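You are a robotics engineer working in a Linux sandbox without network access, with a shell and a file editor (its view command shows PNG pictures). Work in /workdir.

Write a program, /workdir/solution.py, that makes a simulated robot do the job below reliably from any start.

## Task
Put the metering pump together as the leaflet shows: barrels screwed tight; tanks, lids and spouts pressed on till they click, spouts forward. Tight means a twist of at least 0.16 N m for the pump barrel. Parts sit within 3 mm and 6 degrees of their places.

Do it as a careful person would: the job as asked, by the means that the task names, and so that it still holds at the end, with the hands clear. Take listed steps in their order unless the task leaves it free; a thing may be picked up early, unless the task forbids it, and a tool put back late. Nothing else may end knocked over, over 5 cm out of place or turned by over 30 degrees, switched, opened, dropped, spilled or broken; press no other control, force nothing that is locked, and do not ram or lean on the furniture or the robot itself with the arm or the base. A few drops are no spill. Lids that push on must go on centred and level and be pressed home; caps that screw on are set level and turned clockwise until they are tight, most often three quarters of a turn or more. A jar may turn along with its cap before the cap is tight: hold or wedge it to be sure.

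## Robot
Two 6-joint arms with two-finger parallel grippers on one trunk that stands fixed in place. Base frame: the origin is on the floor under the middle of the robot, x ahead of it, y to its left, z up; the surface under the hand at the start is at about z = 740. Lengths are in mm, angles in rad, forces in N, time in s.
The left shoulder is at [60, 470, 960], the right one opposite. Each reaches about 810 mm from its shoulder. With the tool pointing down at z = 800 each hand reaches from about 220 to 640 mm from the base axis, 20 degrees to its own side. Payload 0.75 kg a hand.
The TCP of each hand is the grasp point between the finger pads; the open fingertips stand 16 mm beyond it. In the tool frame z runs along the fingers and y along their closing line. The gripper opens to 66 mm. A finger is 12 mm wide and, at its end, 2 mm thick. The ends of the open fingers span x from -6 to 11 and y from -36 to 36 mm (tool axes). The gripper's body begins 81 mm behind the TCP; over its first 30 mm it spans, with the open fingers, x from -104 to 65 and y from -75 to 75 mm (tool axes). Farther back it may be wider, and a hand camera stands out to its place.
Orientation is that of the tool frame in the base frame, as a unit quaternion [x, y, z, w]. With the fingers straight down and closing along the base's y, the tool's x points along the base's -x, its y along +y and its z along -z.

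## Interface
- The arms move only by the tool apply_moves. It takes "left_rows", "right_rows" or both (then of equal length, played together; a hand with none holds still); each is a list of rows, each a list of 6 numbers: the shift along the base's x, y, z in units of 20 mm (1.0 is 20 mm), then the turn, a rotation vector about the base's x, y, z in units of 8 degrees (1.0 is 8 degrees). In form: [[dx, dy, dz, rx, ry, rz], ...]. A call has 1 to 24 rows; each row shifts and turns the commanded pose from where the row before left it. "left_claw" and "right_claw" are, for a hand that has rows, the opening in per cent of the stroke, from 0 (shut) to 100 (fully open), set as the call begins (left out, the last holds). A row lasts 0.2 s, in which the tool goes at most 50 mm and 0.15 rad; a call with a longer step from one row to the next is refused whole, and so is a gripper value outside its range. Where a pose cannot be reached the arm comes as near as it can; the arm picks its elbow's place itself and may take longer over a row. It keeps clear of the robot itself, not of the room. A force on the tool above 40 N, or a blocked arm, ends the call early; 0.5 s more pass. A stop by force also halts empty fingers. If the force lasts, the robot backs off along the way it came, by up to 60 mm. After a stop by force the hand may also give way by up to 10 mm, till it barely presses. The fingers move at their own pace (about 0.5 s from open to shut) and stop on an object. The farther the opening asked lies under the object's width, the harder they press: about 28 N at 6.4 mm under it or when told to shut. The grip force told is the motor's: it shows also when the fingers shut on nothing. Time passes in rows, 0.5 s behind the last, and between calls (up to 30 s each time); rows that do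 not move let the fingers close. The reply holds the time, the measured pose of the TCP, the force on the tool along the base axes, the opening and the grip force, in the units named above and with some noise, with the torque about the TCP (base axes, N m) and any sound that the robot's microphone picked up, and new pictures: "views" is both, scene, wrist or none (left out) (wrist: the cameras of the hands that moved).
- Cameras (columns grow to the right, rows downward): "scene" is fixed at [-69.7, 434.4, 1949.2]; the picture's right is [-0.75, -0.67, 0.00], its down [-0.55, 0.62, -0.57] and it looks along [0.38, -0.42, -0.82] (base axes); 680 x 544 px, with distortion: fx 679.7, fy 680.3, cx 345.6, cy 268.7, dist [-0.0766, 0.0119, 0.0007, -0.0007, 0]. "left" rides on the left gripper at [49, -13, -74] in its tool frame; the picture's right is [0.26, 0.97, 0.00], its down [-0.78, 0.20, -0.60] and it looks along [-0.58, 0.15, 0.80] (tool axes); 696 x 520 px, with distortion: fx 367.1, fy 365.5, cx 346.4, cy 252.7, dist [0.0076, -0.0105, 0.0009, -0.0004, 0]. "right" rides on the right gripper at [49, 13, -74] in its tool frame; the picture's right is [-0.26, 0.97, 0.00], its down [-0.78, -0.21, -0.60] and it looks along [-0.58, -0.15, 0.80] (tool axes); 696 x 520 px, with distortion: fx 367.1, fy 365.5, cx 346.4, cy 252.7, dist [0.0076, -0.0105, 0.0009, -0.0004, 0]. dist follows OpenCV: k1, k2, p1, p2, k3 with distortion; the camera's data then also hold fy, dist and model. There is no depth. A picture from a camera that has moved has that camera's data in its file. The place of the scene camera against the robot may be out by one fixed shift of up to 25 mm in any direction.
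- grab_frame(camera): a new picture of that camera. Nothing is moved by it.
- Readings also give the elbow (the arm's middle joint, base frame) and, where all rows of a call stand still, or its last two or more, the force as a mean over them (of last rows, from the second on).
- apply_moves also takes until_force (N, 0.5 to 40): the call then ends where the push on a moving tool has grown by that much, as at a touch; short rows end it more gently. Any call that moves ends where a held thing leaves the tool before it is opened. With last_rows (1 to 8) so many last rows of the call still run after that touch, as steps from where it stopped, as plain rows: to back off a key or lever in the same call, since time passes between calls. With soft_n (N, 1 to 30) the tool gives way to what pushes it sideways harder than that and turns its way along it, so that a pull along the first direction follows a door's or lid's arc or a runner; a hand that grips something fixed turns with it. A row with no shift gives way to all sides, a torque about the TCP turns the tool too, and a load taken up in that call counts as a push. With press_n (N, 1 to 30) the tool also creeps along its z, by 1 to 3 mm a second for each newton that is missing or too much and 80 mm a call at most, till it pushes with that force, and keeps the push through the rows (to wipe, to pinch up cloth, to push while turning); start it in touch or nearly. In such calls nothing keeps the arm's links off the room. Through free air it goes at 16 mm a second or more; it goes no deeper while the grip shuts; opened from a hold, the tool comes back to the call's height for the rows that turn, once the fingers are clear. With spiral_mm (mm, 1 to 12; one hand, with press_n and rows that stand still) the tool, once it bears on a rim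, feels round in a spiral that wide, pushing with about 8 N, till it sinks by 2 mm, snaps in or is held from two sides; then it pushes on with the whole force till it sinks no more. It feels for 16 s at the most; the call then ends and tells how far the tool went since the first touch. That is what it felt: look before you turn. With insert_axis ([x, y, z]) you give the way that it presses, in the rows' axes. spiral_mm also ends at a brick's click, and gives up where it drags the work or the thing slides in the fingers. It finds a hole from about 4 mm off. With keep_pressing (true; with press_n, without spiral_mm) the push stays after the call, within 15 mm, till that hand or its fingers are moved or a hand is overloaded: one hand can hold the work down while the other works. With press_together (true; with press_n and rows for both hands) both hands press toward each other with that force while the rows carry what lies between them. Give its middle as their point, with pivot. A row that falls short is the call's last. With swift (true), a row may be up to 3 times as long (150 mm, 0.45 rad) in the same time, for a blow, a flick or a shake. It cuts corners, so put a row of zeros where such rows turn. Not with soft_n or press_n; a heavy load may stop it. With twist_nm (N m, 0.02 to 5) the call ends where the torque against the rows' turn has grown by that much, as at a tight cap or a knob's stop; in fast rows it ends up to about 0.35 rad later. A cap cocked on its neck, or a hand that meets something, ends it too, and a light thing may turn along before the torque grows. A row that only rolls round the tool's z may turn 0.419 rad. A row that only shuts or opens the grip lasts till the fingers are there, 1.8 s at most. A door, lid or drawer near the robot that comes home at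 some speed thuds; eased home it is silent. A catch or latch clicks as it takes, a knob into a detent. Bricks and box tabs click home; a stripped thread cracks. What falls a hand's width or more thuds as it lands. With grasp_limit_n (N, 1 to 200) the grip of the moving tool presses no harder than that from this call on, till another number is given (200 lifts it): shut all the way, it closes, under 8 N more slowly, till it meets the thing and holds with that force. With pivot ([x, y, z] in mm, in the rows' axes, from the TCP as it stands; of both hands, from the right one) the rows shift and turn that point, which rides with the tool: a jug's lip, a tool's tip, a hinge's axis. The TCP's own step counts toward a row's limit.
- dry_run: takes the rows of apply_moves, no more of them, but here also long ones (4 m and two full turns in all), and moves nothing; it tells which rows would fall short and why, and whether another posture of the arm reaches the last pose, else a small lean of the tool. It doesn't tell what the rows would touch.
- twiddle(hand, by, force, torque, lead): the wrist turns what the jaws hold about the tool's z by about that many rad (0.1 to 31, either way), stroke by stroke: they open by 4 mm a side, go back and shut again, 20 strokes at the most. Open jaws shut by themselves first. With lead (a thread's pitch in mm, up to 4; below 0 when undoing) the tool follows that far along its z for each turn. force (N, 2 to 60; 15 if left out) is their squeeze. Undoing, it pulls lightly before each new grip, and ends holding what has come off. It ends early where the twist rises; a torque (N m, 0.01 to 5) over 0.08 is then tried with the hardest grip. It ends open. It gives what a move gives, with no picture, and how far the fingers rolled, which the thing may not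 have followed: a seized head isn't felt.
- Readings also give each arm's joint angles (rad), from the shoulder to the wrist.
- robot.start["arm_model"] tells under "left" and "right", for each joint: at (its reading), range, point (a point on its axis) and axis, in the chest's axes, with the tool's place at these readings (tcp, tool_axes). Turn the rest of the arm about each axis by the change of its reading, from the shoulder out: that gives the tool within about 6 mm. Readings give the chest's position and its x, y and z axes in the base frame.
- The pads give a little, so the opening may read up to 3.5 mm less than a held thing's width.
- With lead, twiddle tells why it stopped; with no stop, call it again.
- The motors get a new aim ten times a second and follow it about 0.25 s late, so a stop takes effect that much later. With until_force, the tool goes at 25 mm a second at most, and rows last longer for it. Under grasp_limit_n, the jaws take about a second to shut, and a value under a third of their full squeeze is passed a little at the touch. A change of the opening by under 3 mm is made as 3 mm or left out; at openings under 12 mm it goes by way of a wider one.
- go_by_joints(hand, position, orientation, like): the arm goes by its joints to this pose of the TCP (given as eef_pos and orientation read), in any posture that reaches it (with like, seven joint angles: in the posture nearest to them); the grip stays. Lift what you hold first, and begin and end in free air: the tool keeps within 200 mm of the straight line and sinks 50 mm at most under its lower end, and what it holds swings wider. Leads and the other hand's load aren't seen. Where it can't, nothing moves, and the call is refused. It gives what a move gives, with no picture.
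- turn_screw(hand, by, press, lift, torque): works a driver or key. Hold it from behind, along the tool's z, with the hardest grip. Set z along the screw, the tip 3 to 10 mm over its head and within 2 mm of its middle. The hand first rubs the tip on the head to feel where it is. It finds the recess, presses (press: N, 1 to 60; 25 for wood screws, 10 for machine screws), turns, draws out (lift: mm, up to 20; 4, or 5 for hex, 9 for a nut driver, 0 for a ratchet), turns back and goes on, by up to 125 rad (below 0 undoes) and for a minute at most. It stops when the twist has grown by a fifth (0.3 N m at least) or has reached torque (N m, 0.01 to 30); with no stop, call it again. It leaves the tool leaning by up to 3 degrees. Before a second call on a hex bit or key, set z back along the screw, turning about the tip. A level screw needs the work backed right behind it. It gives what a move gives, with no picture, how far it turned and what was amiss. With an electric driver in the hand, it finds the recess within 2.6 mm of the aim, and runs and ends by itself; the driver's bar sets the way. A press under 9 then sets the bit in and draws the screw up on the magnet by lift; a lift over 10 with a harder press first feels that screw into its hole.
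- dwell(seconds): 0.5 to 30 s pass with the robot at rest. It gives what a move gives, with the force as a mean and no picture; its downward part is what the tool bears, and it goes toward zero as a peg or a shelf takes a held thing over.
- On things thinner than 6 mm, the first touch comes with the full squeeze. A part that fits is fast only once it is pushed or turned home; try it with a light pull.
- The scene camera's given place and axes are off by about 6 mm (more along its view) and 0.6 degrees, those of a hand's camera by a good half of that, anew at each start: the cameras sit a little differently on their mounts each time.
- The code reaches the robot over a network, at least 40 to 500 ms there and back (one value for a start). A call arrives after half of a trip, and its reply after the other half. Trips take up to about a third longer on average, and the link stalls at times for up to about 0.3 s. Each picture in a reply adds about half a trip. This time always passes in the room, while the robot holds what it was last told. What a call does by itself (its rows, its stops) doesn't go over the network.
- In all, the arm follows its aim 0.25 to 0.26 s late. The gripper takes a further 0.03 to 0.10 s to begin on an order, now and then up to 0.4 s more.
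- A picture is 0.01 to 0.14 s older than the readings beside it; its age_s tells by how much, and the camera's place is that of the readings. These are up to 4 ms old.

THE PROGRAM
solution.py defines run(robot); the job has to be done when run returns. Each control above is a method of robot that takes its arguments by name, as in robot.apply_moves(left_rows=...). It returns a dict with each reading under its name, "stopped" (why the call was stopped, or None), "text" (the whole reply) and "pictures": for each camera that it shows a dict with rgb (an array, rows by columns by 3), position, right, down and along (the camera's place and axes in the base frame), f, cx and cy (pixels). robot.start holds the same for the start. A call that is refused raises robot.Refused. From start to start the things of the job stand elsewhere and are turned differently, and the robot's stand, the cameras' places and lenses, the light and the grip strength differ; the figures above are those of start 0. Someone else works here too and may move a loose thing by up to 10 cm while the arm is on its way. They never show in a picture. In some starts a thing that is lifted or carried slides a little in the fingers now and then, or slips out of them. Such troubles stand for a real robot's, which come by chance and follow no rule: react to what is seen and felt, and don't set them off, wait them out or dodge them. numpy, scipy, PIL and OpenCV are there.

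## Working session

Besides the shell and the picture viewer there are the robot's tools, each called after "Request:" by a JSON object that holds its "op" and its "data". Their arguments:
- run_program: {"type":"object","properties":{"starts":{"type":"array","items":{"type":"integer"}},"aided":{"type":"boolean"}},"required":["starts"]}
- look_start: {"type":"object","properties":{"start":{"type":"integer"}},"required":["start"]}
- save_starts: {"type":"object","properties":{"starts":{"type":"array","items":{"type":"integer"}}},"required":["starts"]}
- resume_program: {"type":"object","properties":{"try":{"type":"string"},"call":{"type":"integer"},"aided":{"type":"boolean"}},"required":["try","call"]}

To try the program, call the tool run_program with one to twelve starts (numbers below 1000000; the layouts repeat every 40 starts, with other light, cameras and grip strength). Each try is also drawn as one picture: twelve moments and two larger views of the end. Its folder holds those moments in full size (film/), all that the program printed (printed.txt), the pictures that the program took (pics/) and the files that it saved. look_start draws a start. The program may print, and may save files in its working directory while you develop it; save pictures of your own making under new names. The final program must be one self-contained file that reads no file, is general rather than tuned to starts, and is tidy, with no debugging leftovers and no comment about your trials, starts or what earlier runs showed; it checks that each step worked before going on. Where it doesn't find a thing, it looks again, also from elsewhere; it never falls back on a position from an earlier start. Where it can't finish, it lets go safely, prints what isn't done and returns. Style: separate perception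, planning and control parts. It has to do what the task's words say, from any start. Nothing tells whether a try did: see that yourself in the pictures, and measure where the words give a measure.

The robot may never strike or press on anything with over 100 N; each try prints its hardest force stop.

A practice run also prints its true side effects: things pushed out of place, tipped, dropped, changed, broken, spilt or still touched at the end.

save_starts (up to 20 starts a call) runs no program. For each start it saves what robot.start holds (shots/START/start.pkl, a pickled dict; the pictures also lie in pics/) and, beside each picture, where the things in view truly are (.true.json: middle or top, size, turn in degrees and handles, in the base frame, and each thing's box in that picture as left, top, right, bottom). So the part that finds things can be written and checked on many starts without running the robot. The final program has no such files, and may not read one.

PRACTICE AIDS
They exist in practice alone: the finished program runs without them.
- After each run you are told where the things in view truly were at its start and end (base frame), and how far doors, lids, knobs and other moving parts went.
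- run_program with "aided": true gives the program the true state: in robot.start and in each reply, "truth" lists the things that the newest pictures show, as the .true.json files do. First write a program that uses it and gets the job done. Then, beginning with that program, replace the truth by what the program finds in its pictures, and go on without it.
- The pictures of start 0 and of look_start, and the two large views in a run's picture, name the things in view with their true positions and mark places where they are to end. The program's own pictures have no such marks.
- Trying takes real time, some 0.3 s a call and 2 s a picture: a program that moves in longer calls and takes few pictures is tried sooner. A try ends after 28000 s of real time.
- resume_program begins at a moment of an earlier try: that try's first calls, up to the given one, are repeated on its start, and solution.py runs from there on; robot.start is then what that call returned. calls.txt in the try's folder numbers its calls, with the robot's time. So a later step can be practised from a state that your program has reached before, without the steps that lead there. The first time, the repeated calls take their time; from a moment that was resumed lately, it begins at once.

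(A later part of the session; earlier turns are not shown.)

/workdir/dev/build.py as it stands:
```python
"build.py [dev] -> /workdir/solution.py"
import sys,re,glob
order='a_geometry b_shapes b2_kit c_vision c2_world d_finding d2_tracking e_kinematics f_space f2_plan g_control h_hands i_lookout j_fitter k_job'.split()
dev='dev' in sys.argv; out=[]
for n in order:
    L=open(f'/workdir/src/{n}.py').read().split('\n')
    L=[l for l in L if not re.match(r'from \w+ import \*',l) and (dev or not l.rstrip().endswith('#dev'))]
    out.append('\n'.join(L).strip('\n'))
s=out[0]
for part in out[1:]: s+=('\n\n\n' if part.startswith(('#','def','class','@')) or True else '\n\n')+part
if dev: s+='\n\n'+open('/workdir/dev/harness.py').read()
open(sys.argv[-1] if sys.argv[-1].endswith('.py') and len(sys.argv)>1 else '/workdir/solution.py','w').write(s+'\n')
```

```bash
cd /workdir; cat src/g_control.py src/h_hands.py
```

```text
from f2_plan import *
# =============================================================================================
# Control: moving an arm with soft joints
# =============================================================================================


class Trouble(Exception):
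    """A step that did not work."""


def camera_pose(picture):
    axes = np.array([picture["right"], picture["down"], picture["along"]]).T
    return pose(picture["position"], Rotation.from_matrix(axes).as_matrix())


class Arm:
    """Sends an arm along postures. The commands lead each joint by its friction and its load."""

    STIFFNESS = np.array([90, 300, 700, 100, 300, 50]) * 1000.0       # N mm per rad
    FRICTION = np.array([2, 7.5, 5, 2, 3, 2]) / 1000                  # rad of lag without a load
    GEAR_LOSS = np.array([0, 0.48, 0.6, 0, 0, 0])                     # more lag, as a share of the sag
    RUN_UP = np.array([4, 12, 7, 5, 5, 5]) / 1000                     # rad

    def __init__(self, robot, hand):
        self.robot, self.hand, start = robot, hand, robot.start
        self.origin = np.round(np.add(start["chest position"], start["arm_model"][hand]["point"][1]))
        self._read(start)
        mount = inverse(shifted(arm_chain(self.q)[2], self.origin)) @ camera_pose(start["pictures"][hand])
        self.lighting = Lighting()
        shift = finger_shift(View(start["pictures"][hand], mount, self.lighting), pose(), self.opening)
        self.kinematics = Kinematics(pose(self.origin), shifted(mount, -shift))
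        self.heard, self.view = "", None
        self.pops, self.failed = [], []     # tool poses at which a catch was heard to let go, and a step went wrong
        outward = rot_z(math.copysign(0.3, self.origin[1]))
        self.parked = arm_joints(pose(outward @ [330, 0, 130], outward @ DOWN))
        self._let_be()

    @property
    def tool(self):
        return self.kinematics.tool(self.q)

    def _read(self, reply):
        """Takes in the readings; the pose reading adds a digit to the joint readings."""
        self.reply, hand = reply, self.hand
        coarse = np.array(reply[f"{hand}_joint angles"])[[0, 1, 3, 4, 5, 6]] * JOINT_SIGNS[hand]
        read = pose(reply[f"{hand}_eef_pos"] - self.origin, Rotation.from_quat(reply[f"{hand}_orientation"]).as_matrix())
        weight, slopes = spread(0.06, 0.04), jacobian(coarse)
        self.q = coarse + np.linalg.solve(slopes.T @ weight @ slopes + np.eye(6) / 0.0005 ** 2,
                                          slopes.T @ weight @ difference(read, arm_chain(coarse)[2]))
        self.opening, self.squeeze = reply[f"{hand}_gripper_width"], reply[f"{hand}_finger_force"]
        self.force = np.array(reply.get(f"{hand}_mean force", reply[f"{hand}_wrist_force"]))
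        self.torque = np.array(reply[f"{hand}_wrist_torque"])

    def _let_be(self):
        """The robot's command now is the one that holds the arm where it stands."""
        self.wanted, self.way = self.q, np.zeros(6)
        self.aim = self._aim_at(self.q, 0 * Z)

    def _aim_at(self, q, push):
        sag = weight_torques(q) / self.STIFFNESS
        load = jacobian(q)[:3].T @ (self.kinematics.shoulder[:3, :3].T @ push) / self.STIFFNESS
        return arm_chain(q - sag + load + self.way * (self.FRICTION + self.GEAR_LOSS * np.abs(sag)))[2]

    def _rows_to(self, aim):
        step = difference(aim, self.aim)
        count = int(max(np.linalg.norm(step[:3]) / 48, np.linalg.norm(step[3:]) / 0.145)) + 1
        self.aim = aim
        return [(np.r_[step[:3] / 20, np.degrees(step[3:]) / 8] / count).tolist()] * count

    def _send(self, rows, **options):
        while rows:
            cut = len(rows) if len(rows) <= 24 else min(24, len(rows) - 4)
            batch, rows = rows[:cut], rows[cut:]
            extras = {key: value for key, value in options.items() if key != "views" or not rows}
            try:
                self._read(self.robot.apply_moves(**{f"{self.hand}_rows": batch}, **extras))
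            except self.robot.Refused as refusal:
                self._let_be()
                raise Trouble(f"a move was refused ({refusal})") from None
            self.heard += (sound := str(self.reply.get("heard") or ""))
            self.pops += [self.tool] * ("pop" in sound)
            if self.reply["stopped"] or "out of reach" in self.reply["text"]:
                self._let_be()
                raise Trouble(f"the {self.hand} arm was stopped ({self.reply['stopped'] or 'out of reach'})")

    def follow(self, path, push=0 * Z, touching=False, rest=1, **options):
        """Goes through the postures. Unless the hand touches something, its lag is learnt at the end."""
        rows, reached = [], self.wanted if touching else self.q
        for k, q in enumerate(path):
            back = ((q - reached) * self.way <= 0) & (np.abs(q - reached) > 1e-3)
            self.way = np.where(back, np.sign(q - reached), self.way)
            if k == 0 and back[1:3].any():
                rows += self._rows_to(self._aim_at(reached, push))
            rows += self._rows_to(self._aim_at(q, push))
            reached = np.where((q - reached) * self.way > 0, q, reached)
        self.wanted = path[-1]
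        self._send(rows + [[0.0] * 6] * rest, **options)
        if not touching:
            lag = difference(self._aim_at(self.q, push), self.aim)
            self.aim = displaced(self.aim, lag * [1, 1, 1, 0.6, 0.6, 0.6])

    def press(self, tool, push, **options):
        """Holds a tool pose against something, with a force."""
        self.wanted = self.kinematics.solve(tool)
        self._send(self._rows_to(self._aim_at(self.wanted, push)) + [[0.0] * 6] * 2, **options)

    def glide(self, tool, step=8.0, **options):
        """Goes straight to a tool pose."""
        start = self.kinematics.tool(self.wanted) if options.get("touching") else self.tool
        path = line(self.kinematics, start, tool, step)
        if path is None:
            raise Trouble(f"a place is out of the {self.hand} arm's reach")
        self.follow(path, **options)

    def advance(self, shift, **options):
        """Shifts the wanted pose on, whatever the hand may touch."""
        self.glide(shifted(self.kinematics.tool(self.wanted), shift), touching=True, rest=0, **options)

    def settle(self, tool, point, tolerance):
        """Comes down to a tool pose again and again, until a point (in tool axes) is over its place.

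        Each joint makes a short run-up, so that its friction acts the same way every time and further on.
        """
        self.way = np.where(self.kinematics.solve(shifted(tool, -3 * Z)) > self.kinematics.solve(tool), 1, -1)
        offset, run_up = 0 * Z, self.way * self.RUN_UP
        for gain in (0.9, 0.7, 0.6, 0.5, 0.4, 0.4, 0.4, 0.4):
            wanted = self.kinematics.solve(shifted(tool, offset))
            if not in_range(wanted, 0):
                break
            self.wanted, self.way = wanted, -self.way
            rows = self._rows_to(self._aim_at(wanted - run_up, 0 * Z)) + [[0.0] * 6]
            self.way = -self.way
            for share in (1, 0.6, 0.3, 0):
                rows += self._rows_to(self._aim_at(wanted - share * run_up, 0 * Z))
            self._send(rows)
            miss = move(self.tool, point) - move(tool, point)
            trace('    settle', miss, np.degrees(difference(self.tool, tool)[3:])) #dev
            if np.linalg.norm(miss * [1, 1, 0.2]) < tolerance:
                break
            offset = offset - gain * np.clip(miss, -4, 4)
        self.wanted, self.aim = self.q, self._aim_at(self.q, 0 * Z)

    def set_opening(self, opening):
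        """Opens the fingers that far, or shuts them on something, and waits till they have done so."""
        for _ in range(3):
            before = self.opening
            self._send([[0.0] * 6] * 2, **{f"{self.hand}_claw": min(100.0, 100 * opening / FULL_OPENING)})
            if abs(self.opening - opening) < 2 or (self.squeeze > 15 and abs(self.opening - before) < 0.5):
                break

    def look(self):
        """A view from the hand's camera, with the arm at rest."""
        self._send([[0.0] * 6], views="wrist")
        self.view = View(self.reply["pictures"][self.hand], self.kinematics.camera(self.q), self.lighting)
        self.view.hide_fingers(self.tool, self.opening)
        return self.view
from g_control import *
# =============================================================================================
# Control: taking, carrying and leaving parts
# =============================================================================================


class Hands:
    """Both arms, of which one works at a time while the other is parked."""

    def __init__(self, robot, world):
        self.arms, self.world = [Arm(robot, hand) for hand in ("left", "right")], world
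        self.arm = None         # the one that is not parked
        self.part = None        # what it holds
        self.planned = None     # the grasp as it was planned
        self.anchor = None      # as it was last measured against something that the part stood on
        self.grasp = None       # and as it was last seen

    @property
    def hold(self):
        """The held part's pose in tool axes."""
        return inverse(self.grasp.tool)

    @property
    def load(self):
        return (self.part.kind.shape, self.hold) if self.part else None

    @property
    def held_pose(self):
        return self.arm.tool @ self.hold

    def travel(self, arm, posture, opening=None):
        """Takes an arm to a posture along a clear way. Empty fingers are set to an opening first."""
        if self.arm not in (None, arm):
            self.park()
        self.arm, space = arm, Space(self.world.bodies())
        if opening and abs(opening - arm.opening) > 2:
            arm.set_opening(opening)

        def route_between(start, end):
            return route(arm.kinematics, space, start, end, arm.opening, self.load)

        way = route_between(arm.q, posture)
        if way is None:
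            halves = route_between(arm.q, arm.parked), route_between(arm.parked, posture)
            if None in halves:
                raise Trouble(f"there is no clear way for the {arm.hand} arm")
            way = halves[0] + halves[1]
        arm.follow(np.vstack([sweep(*leg) for leg in zip([arm.q, *way], way)]))
        self.check_grip()

    def park(self):
        if self.arm:
            self.travel(self.arm, self.arm.parked)
        self.arm = None

    def look_at(self, arm, target, distance, turn=0.0, pitch=0.0):
        """A view of a target from above the loose parts, or None if the arm cannot get one."""
        posture = viewpoint(arm.kinematics, Space(self.world.bodies()), target, distance, FULL_OPENING,
                            self.load if arm is self.arm else None, math.radians(turn), math.radians(pitch))
        if posture is None:
            return None
        self.travel(arm, posture)
        if not self.part and arm.opening < FULL_OPENING - 3:
            arm.set_opening(FULL_OPENING)
        return arm.look()

    def take(self, part, visit):
        arm, grasp, world = visit.arm, visit.grasp, self.world
        spin = inverse(part.pose) @ visit.pose
        self.travel(arm, arm.kinematics.solve(grasp.standoff(visit.tool)), grasp.opening)
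        fit, merit = refit(arm.look(), part, world.bodies(part), [6, 6, 0.8], [1, 1, 4])
        if merit is not None and merit < 0.22 and not part.found_again:
            part.lose()
            raise Trouble(f"the {part.kind.name} is no longer where it was")
        part.pose = fit.pose @ spin
        tool = part.pose @ grasp.tool
        if np.linalg.norm((grasp.standoff(tool) - arm.tool)[:3, 3]) > 2:
            arm.glide(grasp.standoff(tool))
        arm.glide(tool @ pose(unit(grasp.back) * 5), step=10)
        arm.glide(tool, step=3)
        trace('   reached', difference(arm.tool, tool) * [1, 1, 1, 57, 57, 57]) #dev
        if np.linalg.norm((tool - arm.tool)[:3, 3]) > 2:
            arm.settle(tool, grasp.pads, 1.2)
        arm.set_opening(0)
        trace('   shut', arm.opening, grasp.width, arm.squeeze, difference(arm.tool, tool) * [1, 1, 1, 57, 57, 57]) #dev
        if not -4 < arm.opening - grasp.width < 2:
            arm.set_opening(grasp.opening)
            arm.glide(grasp.standoff(tool))
            part.lose()
            raise Trouble(f"the fingers did not shut on the {part.kind.name}")
        hold = inverse(arm.tool) @ part.pose
        middle = move(hold, Z * ((grasp.pads - hold[:3, 3]) @ hold[:3, 2]))
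        hold = shifted(turned(hold, align(hold[:3, 2], unit(hold[:3, 2] * [1, 0, 1])), middle), -Y * middle[1])
        self.part, self.planned, part.pose = part, grasp, None
        self.grasp = self.anchor = replace(grasp, tool=inverse(hold))
        self.measure_hold(arm.look(), self.held_pose[2, 3], 0.8)
        arm.glide(shifted(arm.tool, Z * visit.station.lift), step=5)
        arm.pops.clear()
        self.watch()

    def check_grip(self):
        if self.part and not -4.5 < self.arm.opening - self.grasp.width < 6:
            part, self.part.last, self.part = self.part, move(self.held_pose, self.part.kind.shape.centre), None
            raise Trouble(f"the {part.kind.name} slipped out of the fingers")

    def watch(self):
        """Sees how the part sits in the fingers now and gives the view. A slide has to show before two backgrounds."""
        arm = self.arm
        for second in (False, True):
            if second:
                arm.glide(shifted(arm.tool, Z * 18))
            view = arm.look()
            self.check_grip()
            fit, moved = fit_held(view, self.part.kind.shape, arm.tool @ inverse(self.anchor.tool),
                                  arm.tool @ pose(self.grasp.pads), self.world.bodies())
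            self.grasp = replace(self.grasp, tool=inverse(fit.pose) @ arm.tool)
            if not moved:
                return view
        self.anchor = self.grasp
        return view

    def measure_hold(self, view, height, doubt):
        """The same, and better, while the part stands at a known height."""
        fit = fit_standing(view, self.part.kind, self.held_pose, height, doubt, self.world.bodies())
        trace('   standing', round(fit.share, 2), round(fit.found), difference(fit.pose, self.held_pose) * [1, 1, 1, 57, 57, 57]) #dev
        if fit.share > 0.2:
            self.grasp = self.anchor = replace(self.grasp, tool=inverse(fit.pose) @ self.arm.tool)

    def let_go(self):
        """Opens the fingers and draws back from the part."""
        arm, part = self.arm, self.part
        part.pose, self.part = self.held_pose, None
        arm.set_opening(self.grasp.opening)
        arm.glide(self.grasp.standoff(arm.tool))

    def get_clear(self):
        """After a step went wrong, lifts a held part out of whatever it may be in."""
        self.check_grip()
        if self.part:
            shape, T, space = self.part.kind.shape, self.held_pose, Space(self.world.bodies())
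            if space.part_clearance(shape, T) < 8:
                self.arm.glide(shifted(self.arm.tool, Z * space.lift(shape, T, 15)), step=4)
            self.watch()
```

```bash
cd /workdir; cat src/j_fitter.py src/k_job.py
```

```text
from i_lookout import *
# =============================================================================================
# Control: fitting parts
# =============================================================================================

SEEK = ((0, 0), (0, 0), (1, 0), (-1, 0), (0, 0.9), (0, -0.9), (2, 0), (-2, 0), (1.2, 1.5), (-1.2, -1.5))    # mm
STROKE_STEP, MOST_STROKES = math.radians(10), 50
TIGHT_TORQUE = 0.13         # N m at the wrist's last joint; a barrel that runs free takes less
SPOUT_PLAY = math.radians(4)


@dataclass
class Socket:
    where: object           # gives the part's pose when it is home, from the newest poses of the supports
    supports: list          # parts that make the socket; none if the base does
    entry: float
    catch: float


class Fitter:
    """Brings the held part home in its socket, or sets it down."""

    def __init__(self, hands, world):
        self.hands, self.world = hands, world

    @property
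    def arm(self):
        return self.hands.arm

    def _height(self, goal):
        return self.hands.held_pose[2, 3] - goal[2, 3]

    def _tool_over(self, goal, shift):
        return shifted(goal, shift) @ self.hands.grasp.tool

    def leave(self, visit):
        """Leaves the held part at a station and checks that it has stayed there."""
        part, side, world = self.hands.part, visit.station.side, self.world
        kind = part.kind
        if side is None:
            return self._set_down(part, visit)
        spin = pose(R=rot_z(yaw_of(visit.pose) - yaw_of(world.seat(kind, side))))
        socket = Socket(lambda: world.seat(kind, side) @ spin, world.supports(kind, side), kind.entry, kind.catch)
        self._insert(visit, socket)
        self._fasten(kind, socket.where())
        self.hands.let_go()
        self._check_seated(part, socket.where(), side)

    def _set_down(self, part, visit):
        hands, arm = self.hands, self.arm
        hands.travel(arm, arm.kinematics.solve(shifted(visit.tool, Z * 32)))
        self._watch(visit)
        arm.glide(self._tool_over(visit.pose, Z * 12))
        arm.glide(self._tool_over(visit.pose, Z * 5), step=3)
        self._lower(visit.pose, 0)
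        self._ease()
        hands.let_go()
        if abs(part.pose[2, 3] - visit.pose[2, 3]) > 6:
            part.lose()
            raise Trouble(f"the {part.kind.name} did not come to stand as planned")

    def _watch(self, visit):
        view = self.hands.watch()
        change = difference(self.hands.grasp.tool, visit.grasp.tool)
        if np.linalg.norm(change[3:]) > 0.1 or np.linalg.norm(change[:3]) > 6:
            raise Trouble(f"the {self.hands.part.kind.name} has slid in the fingers")
        return view

    def _locate(self, view, socket, doubt):
        """Sees where the socket is, as this arm has it."""
        world, held = self.world, [(self.hands.part.kind.shape, self.hands.held_pose)]
        start = world.base if doubt < 1 else pose(world.base[:3, 3] * [1, 1, 0], rot_z(yaw_of(world.base)))
        base = fit_base(view, start, world.bodies()[1:] + held, doubt)
        if base is None:
            world.base_astray = True
            raise Trouble("the pump base is no longer where it was")
        world.move_base(base)
        for support in socket.supports:
            wobble = doubt if support.kind.family == "piston" else 0.5
            fit, _ = refit(view, support, world.bodies(support) + held, [wobble, wobble, 0.3], wobble / 1.5)
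            if fit.share > 0.3:
                support.pose = fit.pose

    def _insert(self, visit, socket):
        """Looks at a socket from aside and from above, then finds it with the part's foot."""
        hands, arm, world = self.hands, self.arm, self.world
        lift = Z * visit.station.lift
        supports = [support.body for support in socket.supports] or world.bodies()[:1]
        aside = socket_viewpoint(arm.kinematics, arm.view, shifted(visit.tool, lift), arm.opening, hands.load, supports,
                                 world.bodies(), move(visit.pose, Z * socket.entry))
        trace('   aside', (aside - visit.tool)[:3, 3]) #dev
        hands.travel(arm, arm.kinematics.solve(aside))
        self._locate(self._watch(visit), socket, 1.5)
        hover = self._tool_over(socket.where(), lift)
        arm.glide(shifted(hover, Z * max(aside[2, 3] - hover[2, 3], 10)), step=15)
        arm.glide(hover)
        self._locate(self._watch(visit), socket, 0.6)
        if lift[2] > socket.entry + 20:
            arm.settle(self._tool_over(socket.where(), lift), hands.hold[:3, 3], 1.2)
        out = unit(-arm.tool[:3, 0] * [1, 1, 0])
        for ahead, across in SEEK:
            goal, arm.heard = socket.where(), ""
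            start = self._tool_over(goal, Z * (socket.entry + 2.5) + ahead * out + across * np.cross(Z, out))
            arm.glide(start, step=5)
            arm.settle(start, hands.hold[:3, 3], 0.4)
            height = self._lower(goal, socket.entry)
            if height < max((socket.entry + socket.catch) / 2 + 0.4, socket.entry - 5):
                return
            self._locate(view := self._watch(visit), socket, 0.6)
            if abs(self._height(socket.where()) - socket.entry) < 2.5:
                hands.measure_hold(view, socket.where()[2, 3] + socket.entry, 0.4)
            trace('   missed', (hands.held_pose - socket.where())[:3, 3]) #dev
            arm.glide(shifted(arm.tool, Z * 5), step=5)
        raise Trouble(f"the {hands.part.kind.name} did not go in")

    def _lower(self, goal, entry):
        """Lowers the held part till something bears it; gives its height over the goal."""
        arm, wanted = self.arm, self._height(goal)
        while wanted > -10:
            step = 5 if 9 < wanted < entry - 6 else 2
            arm.advance(-Z * step)
            wanted -= step
            lag = self._height(goal) - wanted
            trace(f'    lower {wanted:.1f}', (self.hands.held_pose - goal)[:3, 3], arm.force, arm.heard) #dev
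            if lag > 6.5 or (lag > 2.5 and arm.force[2] > 6):
                break
        self.hands.check_grip()
        return self._height(goal)

    def _press(self, goal, limit, done):
        """Presses down harder and harder, up to a force, till something is done."""
        arm = self.arm
        tool = arm.kinematics.tool(arm.wanted)
        for force in range(4, 48, 4):
            if done() or arm.force[2] > limit or self._height(goal) < -5:
                break
            arm.press(tool, -Z * force)
            trace(f'    press {force}', (self.hands.held_pose - goal)[:3, 3], arm.force, arm.heard) #dev
        else:
            force = 44
        for way in (X, Y, -X, -Y, 0 * Z):
            if done():
                break
            arm.press(shifted(tool, 2 * way), -Z * max(force - 8, 0))
            trace(f'    wiggle', (self.hands.held_pose - goal)[:3, 3], arm.force, arm.heard) #dev

    def _ease(self):
        self.arm.press(self.arm.tool, -Z * 2)

    def _fasten(self, kind, goal):
        arm = self.arm
        if kind.family == "barrel":
            return self._screw(goal)

        def home():
            return "snap" in arm.heard if kind.family in CLICKING else self._height(goal) < 2

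        try:
            self._press(goal, 29 if kind.family in CLICKING else 18, home)
        except Trouble:
            trace('    press stopped', arm.force, arm.heard) #dev
            self.hands.check_grip()
        self._ease()
        if not home():
            raise Trouble(f"the {kind.name} did not go home")

    def _swing(self, goal, grasp):
        """The least and the greatest turn of the hand about the barrel at which it can hold it."""
        kinematics, space, ends = self.arm.kinematics, Space(self.world.bodies()), []
        for way in (-1, 1):
            turn, last = 0.0, kinematics.solve(goal @ grasp.tool)
            while abs(turn) < 2.0:
                tool = goal @ pose(R=rot_z(turn + way * STROKE_STEP / 2)) @ grasp.tool
                q = kinematics.solve(np.array([tool, shifted(tool, 6 * Z)]))
                planned = way < 0 and -turn < LEAST_SWING
                if not (in_range(q, RESERVE / 2).all() and np.abs(q - last).max() < 0.4
                        and (planned or straightness(q).max() < 0.35)
                        and np.isfinite(crowding_cost(kinematics, space, [(tool, grasp.opening)]))):
                    break
                turn, last = turn + way * STROKE_STEP / 2, q[0]
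            ends.append(turn)
        return ends

    def _turning(self, goal, height, end):
        """Postures for the hand to turn about a barrel that stands at a height, from where it is."""
        now = self.arm.kinematics.tool(self.arm.wanted) @ self.hands.hold
        start = wrap(yaw_of(now) - yaw_of(goal))
        turns = np.linspace(start, end, int(abs(end - start) / STROKE_STEP + 1.5) + 1)[1:]
        poses = shifted(goal, Z * max(height, 0)) @ np.array([pose(R=rot_z(turn)) for turn in turns])
        return self.arm.kinematics.solve(poses @ self.hands.grasp.tool)

    def _stroke(self, goal, height, start, end):
        """Turns the held barrel clockwise. Gives its new height by the thread, and whether it would not turn on."""
        arm = self.arm
        while start > end + 0.01:
            turn = min(start - end, (3 if height > 0.3 else 2) * STROKE_STEP)
            start, height = start - turn, height - THREAD_PITCH * turn / (2 * math.pi)
            try:
                arm.follow(self._turning(goal, height, start), push=-Z * 3 * (height > 4), touching=True, rest=0)
            except Trouble:
                trace('    stroke stopped', arm.force) #dev
                break
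            torque = -arm.tool[:3, 2] @ arm.kinematics.shoulder[:3, :3] @ arm.torque
            trace(f'    turn {(4.7 - height) * 240:.0f} torque {torque:.2f}', (self.hands.held_pose - goal)[:3, 3], arm.force, arm.opening, arm.heard) #dev
            if torque > TIGHT_TORQUE and height < 1.5:
                return height, True
        return height, False

    def _grip_anew(self, goal, height, turn):
        """Takes the open hand round a barrel and shuts it; gives whether it holds the barrel again."""
        arm, grasp = self.arm, self.hands.grasp
        try:
            way = self._turning(goal, height, turn)
            arm.follow(way)
            tool = arm.kinematics.tool(way[-1])
            if np.linalg.norm((tool - arm.tool)[:3, 3]) > 2.2:
                arm.settle(tool, grasp.pads, 1.5)
            trace('    regrip', difference(arm.tool, tool) * [1, 1, 1, 57, 57, 57]) #dev
            arm.set_opening(0)
        except Trouble:
            trace('    regrip stopped', arm.force) #dev
            return False
        return abs(arm.opening - grasp.width) < 4

    def _screw(self, goal):
        """Turns a barrel clockwise, stroke by stroke, till it twice does not turn on and stands on the plate."""
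        hands, arm = self.hands, self.arm
        part, height, turn, stalls, holding = hands.part, hands.part.kind.catch, 0.0, 0, True
        low, high = self._swing(goal, hands.grasp)
        for _ in range(MOST_STROKES):
            if holding:
                height, stalled = self._stroke(goal, height, turn, low)
                stalls += stalled
            arm.set_opening(hands.grasp.opening)
            if stalls > 1 or height < -1.2 or not holding:
                seen = Part(part.kind, shifted(goal, Z * max(height, 0)))
                fit, merit = refit(arm.look(), seen, self.world.bodies(), [1, 1, 3], 0.7)
                if merit is not None and merit < 0.15 and not holding:
                    break
                height, stalls = fit.pose[2, 3] - goal[2, 3], 0
                if holding and height < 1.6:
                    return
            if hands.grasp is not hands.planned:
                hands.grasp = hands.planned
                low, high = self._swing(goal, hands.grasp)
            high = high if holding else max(high - STROKE_STEP, 0)
            turn = min(high, low + 1.0) if stalls else high
            holding = self._grip_anew(goal, height, turn)
        hands.let_go()
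        part.lose()
        raise Trouble(f"the {part.kind.name} did not get tight")

    def _check_seated(self, part, goal, side):
        part.pose = goal
        fit, merit = refit(self.arm.look(), part, self.world.bodies(part), 2, 2)
        if merit is None or merit < 0.25 or part.kind is SPOUT:
            view = self.hands.look_at(self.arm, part.centre, 220, 0, 25)
            fit, merit = refit(view, part, self.world.bodies(part), 2, 2) if view else (fit, merit)
        miss = difference(fit.pose, goal)
        clicked = part.kind.family in CLICKING
        if not clicked and merit is not None and (merit < 0.12 or np.linalg.norm(miss[:3]) > 3.5 and merit > 0.3):
            part.lose()
            raise Trouble(f"the {part.kind.name} did not stay in its place")
        if part.kind is SPOUT and merit is not None and merit > 0.3 and abs(miss[5]) > SPOUT_PLAY:
            part.pose = goal @ pose(R=rot_z(miss[5]))
            raise Trouble("the spout does not point forward")
        part.side = side
from j_fitter import *
# =============================================================================================
# The job
# =============================================================================================

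MOST_LEGS, MOST_SETBACKS, TRIES_WITH_ONE_GRASP = 70, 25, 4


class Job:
    def __init__(self, robot):
        self.world = World()
        self.hands = Hands(robot, self.world)
        self.lookout = Lookout(robot, self.hands, self.world)
        self.fitter = Fitter(self.hands, self.world)
        self.goal, self.tries, self.visit = None, 0, None

    def assemble(self):
        """Works through the leaflet, one leg of one part's way at a time."""
        self.lookout.survey()
        setbacks, troubled = 0, False
        for _ in range(MOST_LEGS):
            trace('leg') #dev
            try:
                if troubled:
                    troubled = False
                    self.hands.get_clear()
                self._take_stock()
                if not self.world.open_steps():
                    return self.lookout.check_pump()
                if not self.hands.part:
                    self._pick_up()
                self._put_down()
            except Trouble as trouble:
                print(f"Setback: {trouble}.")
                trace('TROUBLE', trouble) #dev
                setbacks, troubled = setbacks + 1, True
                if self.visit:
                    self.visit.arm.failed.append(self.visit.tool)
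                if setbacks > MOST_SETBACKS:
                    raise

    def _take_stock(self):
        self.visit = None
        if self.world.base_astray:
            self.lookout.find_base_again()
        for arm in self.hands.arms:
            while arm.pops:
                self.world.loosen(arm.pops.pop()[:3, 3])

    def _choose(self):
        """The part to move next and its way. The seat that is harder to reach is filled first."""
        world, arms = self.world, self.hands.arms
        tasks = world.open_steps()[0]
        self.lookout.find_missing([part for part in world.parts if part.last is not None
                                   or any(part.kind is kind for kind, _ in tasks)])
        middle = np.mean([arm.kinematics.shoulder[1, 3] for arm in arms]) - world.base[1, 3]
        first = -1 if tasks[0][0] is SPOUT or middle < 0 else 1
        kind, side = min(tasks, key=lambda task: -first * task[1])
        parts = [part for part in world.parts if part.kind is kind and not part.mounted and part.pose is not None]
        if not parts:
            raise Trouble(f"the {kind.name} was not found")
        parts = [part for part in parts if np.linalg.norm((part.pose - world.seat(kind, side))[:3, 3]) < 15] or parts
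        seat = seat_station(world, parts[0], side)
        options = [(part, way) for part in parts if (way := plan_way(arms, world, part, seat))]
        options = options or [option for part in parts if (option := plan_room(arms, world, part, seat))]
        if not options:
            for part in parts:
                part.lose()
            raise Trouble(f"the {kind.name} cannot be brought to its place")
        return min(options, key=lambda option: option[1].cost)

    def _pick_up(self):
        part, way = self._choose()
        trace('=====', part.kind.name, way.visits[-1].station.side, round(way.cost, 1), [(v.arm.hand, round(math.degrees(math.atan2(-v.grasp.tool[2, 0], -v.grasp.tool[2, 2]))), v.grasp.width, v.pose[:3, 3].astype(int).tolist()) for v in way.visits]) #dev
        self.goal, self.tries = way.visits[-1].station, 0
        self.visit = way.visits[0]
        self.lookout.inspect(part, self.visit)
        self.hands.take(part, self.visit)

    def _put_down(self):
        """Leaves the held part at its goal or on the way there; at any rest if that has failed too often."""
        hands, world, way = self.hands, self.world, None
        held = hands.arm, hands.grasp
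        self.tries += 1
        if self.goal and self.tries <= TRIES_WITH_ONE_GRASP:
            goal = self.goal if self.goal.side is None else seat_station(world, hands.part, self.goal.side)
            way = plan_way(hands.arms, world, hands.part, goal, held)
        way = way or plan_rest(hands.arms, world, hands.part, hands.held_pose[:3, 3], held)
        if not way:
            raise Trouble(f"there is no place within reach for the {hands.part.kind.name}")
        trace('  --> ', way.visits[1].station.side, way.visits[1].pose[:3, 3], round(way.cost, 1)) #dev
        self.visit = way.visits[1]
        self.fitter.leave(self.visit)

    def finish(self):
        """Sets down what is still held, takes the hands away and tells what is not done."""
        self.goal = None
        for _ in range(4):
            try:
                if self.hands.part:
                    self.hands.get_clear()
                    self._put_down()
                self.hands.park()
                break
            except Trouble as trouble:
                print(f"Setback: {trouble}.")
        missing = [kind.name for step in self.world.open_steps() for kind, _ in step]
        print(f"Not mounted: {', '.join(missing)}." if missing else "The metering pump is assembled.")


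def run(robot):
    job = Job(robot)
    trace('job', job) #dev
    try:
        job.assemble()
    except Trouble as trouble:
        print(f"Giving up: {trouble}.")
    job.finish()
```

```bash
cd /workdir; python dev/build.py dev; python -c "import ast;ast.parse(open('solution.py').read())"; cat src/i_lookout.py src/d2_tracking.py
```

```text
from h_hands import *
# =============================================================================================
# Control: looking around
# =============================================================================================

TABLE_HEIGHT = 740.0
BASE_VIEWS = ((360, 0, 15), (300, -75, 10), (300, 75, 10), (270, 0, 40), (300, 35, -15), (230, -35, 25),
              (330, 45, 30), (330, -45, 30), (260, 0, 10))      # distance, turn, pitch
SEARCH_ORDER = ("tank", "lid", "barrel", "rack", "piston", "yoke", "spout", "strainer", "peg")


class Lookout:
    """Takes the cameras where they have to be to find the base and the parts."""

    def __init__(self, robot, hands, world):
        self.robot, self.hands, self.world = robot, hands, world
        self.searches = 0

    def survey(self):
        """Finds the base, calibrates both arms on it, and finds the leaflet and the parts."""
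        world, views = self.world, []
        self._anchor_world()
        for arm in self.hands.arms:
            views += self._calibrate(arm) + self._scan(arm, 0)
        leaflet = search_leaflet(views)
        trace('  leaflet', round(leaflet.share, 2), leaflet.pose[:3, 3]) #dev
        if leaflet.share > 0.3:
            world.leaflet = LEAFLET, leaflet.pose
        holders = [Part(RACK), Part(PEG), Part(PEG)]
        for part in sorted(world.parts + holders, key=lambda part: SEARCH_ORDER.index(part.kind.family)):
            if self._find(part, views) and part in holders:
                world.holders.append(part)

    def _find(self, part, views):
        part.pose = find_thing(views, part.kind, self.world.bodies())
        return part.pose is not None

    def _overviews(self):
        """Views in the robot's frame that may show the base."""
        pictures, arms = self.robot.start["pictures"], self.hands.arms
        for arm in arms:
            arm.follow(sweep(arm.q, arm.parked))
        for picture in (self.robot.grab_frame(camera="scene")["pictures"]["scene"], *pictures.values()):
            yield View(picture, camera_pose(picture), Lighting())
        for arm, y in itertools.product(arms, (150, 0)):
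            arm.follow(sweep(arm.q, arm.kinematics.solve(pose([330, math.copysign(y, arm.origin[1]), 1020], DOWN))))
            view = arm.look()
            arm.follow(sweep(arm.q, arm.parked))
            yield view

    def _anchor_world(self):
        for view in self._overviews():
            score, base = search_base(view, TABLE_HEIGHT - TABLE_TOP + PLATE_TOP, np.array([480, 0]), 330,
                                      np.radians(np.arange(-180, 180, 6)))
            trace('  overview', round(score, 2), base[:3, 3], yaw_of(base)) #dev
            if score > 0.55:
                for arm in self.hands.arms:
                    arm.kinematics = Kinematics(inverse(base) @ arm.kinematics.shoulder, arm.kinematics.mount)
                return
        raise Trouble("the pump base was not found")

    def _calibrate(self, arm):
        """Shows the base to an arm's camera from several sides; gives the views."""
        kinematics, shots = arm.kinematics, []
        for distance, turn, pitch in BASE_VIEWS:
            view = len(kinematics.sightings) < 6 and self.hands.look_at(arm, PLATE_TOP * Z, distance, turn, pitch)
            if not view:
                continue
            shots.append((view, arm.q))
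            guess = pose()
            if len(kinematics.sightings) < 4:
                guess = search_base(view, PLATE_TOP, np.zeros(2), 90, np.radians(np.arange(-12, 13, 3)))[1]
            fit = fit_pose([view], BASE, guess, spread(30, 8), [(BOARD, guess)], (25, 16, 10, 6, 4, 3, 3))
            trace('  sighting', arm.hand, round(fit.share, 2), difference(fit.pose, pose()) * [1, 1, 1, 57, 57, 57]) #dev
            if fit.share > 0.6:
                kinematics.learn(arm.q, inverse(view.camera) @ fit.pose, fit.information)
        if len(kinematics.sightings) < 3:
            raise Trouble(f"the {arm.hand} camera did not make out the pump base")
        for view, q in shots:
            view.camera = kinematics.camera(q)
        return [view for view, _ in shots]

    def _scan(self, arm, turn):
        """Views of an arm's half of the board."""
        side = math.copysign(1, arm.origin[1])
        targets = ((-60, 180), (-60, 360), (40, 360), (40, 180), (170, 180), (170, 360))
        return [view for x, y in targets if (view := self.hands.look_at(arm, np.array([x, side * y, 20]), 340, turn, 5))]

    def _nearer_arm(self, point):
        return min(self.hands.arms, key=lambda arm: np.linalg.norm(arm.kinematics.shoulder[:3, 3] - point))

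    def _around(self, point, turn):
        """Views of one place from several sides."""
        arm = self._nearer_arm(point)
        return [view for more, pitch in ((-55, 15), (0, 30), (0, -5), (55, 15))
                if (view := self.hands.look_at(arm, point * [1, 1, 0] + 20 * Z, 320, turn + more, pitch))]

    def find_missing(self, parts):
        """Looks for each of some parts whose place is not known: where it was, then all over the board."""
        for part in parts:
            if part.pose is not None:
                continue
            self.searches += 1
            turn = 20 * (self.searches % 3 - 1)
            if part.last is not None and self._find(part, self._around(part.last, turn)):
                continue
            for more in (40, -40):
                views = [view for arm in self.hands.arms for view in self._scan(arm, turn + more)]
                if self._find(part, views + self._around(0 * Z, turn + more)):
                    break

    def find_base_again(self):
        """For a base that has been moved."""
        for view in self._around(self.world.base[:3, 3], 0):
            score, guess = search_base(view, PLATE_TOP, self.world.base[:2, 3], 130, np.radians(np.arange(-45, 46, 3)))
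            fit = fit_pose([view], BASE, guess, spread([8, 8, 1], [0.2, 0.2, 4]), [(BOARD, pose())], (16, 10, 6, 4, 3))
            if fit.share > 0.5:
                self.world.move_base(fit.pose)
                self.world.base_astray = False
                return

    def inspect(self, part, visit):
        """Makes sure, from above, that a part and its neighbours are still in their places."""
        arm, R = visit.arm, visit.tool[:3, :3]
        out = part.centre - arm.kinematics.shoulder[:3, 3]
        turn = wrap(math.atan2(-R[1, 0], -R[0, 0]) - math.atan2(out[1], out[0]))
        view = self.hands.look_at(arm, part.centre, 250, math.degrees(turn), 10)
        near = [other for other in self.world.parts if other.pose is not None and not other.mounted
                and np.linalg.norm(other.centre - part.centre) < 200]
        for other in near if view else []:
            if not other.found_again and self._astray(view, other, [4, 4, 1], 7):
                other.lose()
                raise Trouble(f"the {other.kind.name} is no longer where it was")

    def check_pump(self):
        """Makes sure that the outer parts are still on; one that does not show there is looked for on the board."""
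        hands, world = self.hands, self.world
        views = [view for arm in hands.arms if (view := hands.look_at(arm, move(world.base, [-10, 0, 90]), 260, 0, 25))]
        for part in world.parts:
            if part.kind.family in ("lid", "yoke", "spout") and all(self._astray(view, part, 2, 5) for view in views):
                around = [view for arm in hands.arms for view in self._scan(arm, 0)] + self._around(0 * Z, 0)
                if (fallen := find_thing(around, part.kind, world.bodies())) is not None:
                    part.pose, part.side = fallen, None
                    raise Trouble(f"the {part.kind.name} has come off")

    def _astray(self, view, part, doubt, limit):
        """Whether a view shows that a part has left its place."""
        fit, merit = refit(view, part, self.world.bodies(part), doubt, [1, 1, 3])
        away = np.linalg.norm((fit.pose - part.pose)[:3, 3])
        return merit is not None and (merit < 0.14 or away > limit and merit > 0.4)
from d_finding import *
# =============================================================================================
# Perception: keeping track of things in single views
# =============================================================================================


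def worth(fit):
    return fit.found * fit.share


def fit_any_turn(view, kind, start, prior, others, reaches=(12, 8, 5, 3, 3)):
    """Fits a part that may also have turned a little about its own axis."""
    if kind.round:
        return fit_pose([view], kind.shape, start, prior, others, reaches)
    free = np.r_[0, 0, 0, start[:3, 2]] * math.radians(4)
    prior = np.linalg.inv(np.linalg.inv(prior) + np.outer(free, free))
    return max((fit_pose([view], kind.shape, start, prior, others, reaches, start @ pose(R=rot_z(turn)))
                for turn in np.radians([0, -3, 3, -7, 7])), key=worth)


def refit(view, part, others, shift, turn):
    """Fits a part near its known pose. Gives the fit, and its merit if enough of the part should show."""
    fit = fit_any_turn(view, part.kind, part.pose, spread(shift, turn), others, (16, 10, 6, 4, 3, 3))
    merit = fit.share * math.sqrt(likeness([view], part.kind, fit.pose, others, unseen=0.6))
    shows = fit.expected > 12 and view.sees(view.project(part.centre))
    trace('   refit',part.kind.name,round(merit,2),round(fit.share,2),round(fit.expected),shows,difference(fit.pose,part.pose)*[1,1,1,57,57,57]) #dev
    return fit, merit if shows else None


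def fit_base(view, start, others, doubt):
    """Fits the pump base near a pose that is known to about doubt (mm); None if it is not there."""
    for size, reaches in ((doubt, (8, 5, 3, 3)), (8, (25, 16, 10, 6, 4, 3))):
        fit = fit_pose([view], BASE, start, spread([size, size, doubt / 2], np.array([doubt, doubt, 2 * size]) * 0.13),
                       others, reaches)
        trace('   base',round(fit.share,2),round(fit.found),difference(fit.pose,start)*[1,1,1,57,57,57]) #dev
        if fit.share > 0.45:
            return fit.pose
        if fit.expected < 60:
            return start
    return None


def fit_held(view, shape, start, pads, others):
    """Fits a held part that may have slid down or swung between the pads, whose frame is given.

    Gives the fit and whether the part has left the pose in which it was held.
    """
    closing = pads[:3, 1]
    down = unit(-Z + closing * closing[2])
    frame = pose(pads[:3, 3], np.c_[np.cross(closing, down), closing, down])

    def fit_from(slide, swing, across):
        T = shifted(turned(start, from_rotvec(closing * swing), pads[:3, 3]), down * slide)
        return fit_pose([view], shape, T, spread_about(T, frame, [across, 0.4, 2.5], [0.8, 5 * across, 0.8]), others)

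    steady = fit_from(0, 0, 0.5)
    trials = [(slide, 0) for slide in range(0, 30, 5)] + list(itertools.product((0, 12), (-0.45, -0.2, 0.2, 0.45)))
    moved = max((fit_from(*trial, 1.2) for trial in trials), key=worth)
    trace('   held',round(steady.share,2),round(steady.found),difference(steady.pose,start)*[1,1,1,57,57,57],'| moved',round(moved.share,2),round(moved.found),difference(moved.pose,start)*[1,1,1,57,57,57]) #dev
    return (moved, True) if worth(moved) > 1.3 * worth(steady) + 2 else (steady, False)


def fit_standing(view, kind, start, height, doubt, others):
    """Fits a held part whose origin is known to be at a height, which tells its distance from the camera."""
    ray = start[:3, 3] - view.eye
    start = shifted(start, ray / ray[2] * (height - start[2, 3]))
    return fit_any_turn(view, kind, start, spread([1.5, 1.5, doubt], 1.2), others)


def outline_near(view, camera, bodies, others, point):
    """How much of some bodies' outlines would show near a point if a view's camera were elsewhere."""
    view, total = copy.copy(view), 0.0
    view.camera = camera
    for shape, T in bodies:
        outline = visible_outline(view, shape, T, [body for body in others if body[1] is not T])
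        total += outline.weight @ np.exp(-0.5 * ((move(T, outline.points) - point) ** 2).sum(1) / 35 ** 2)
    return total
```

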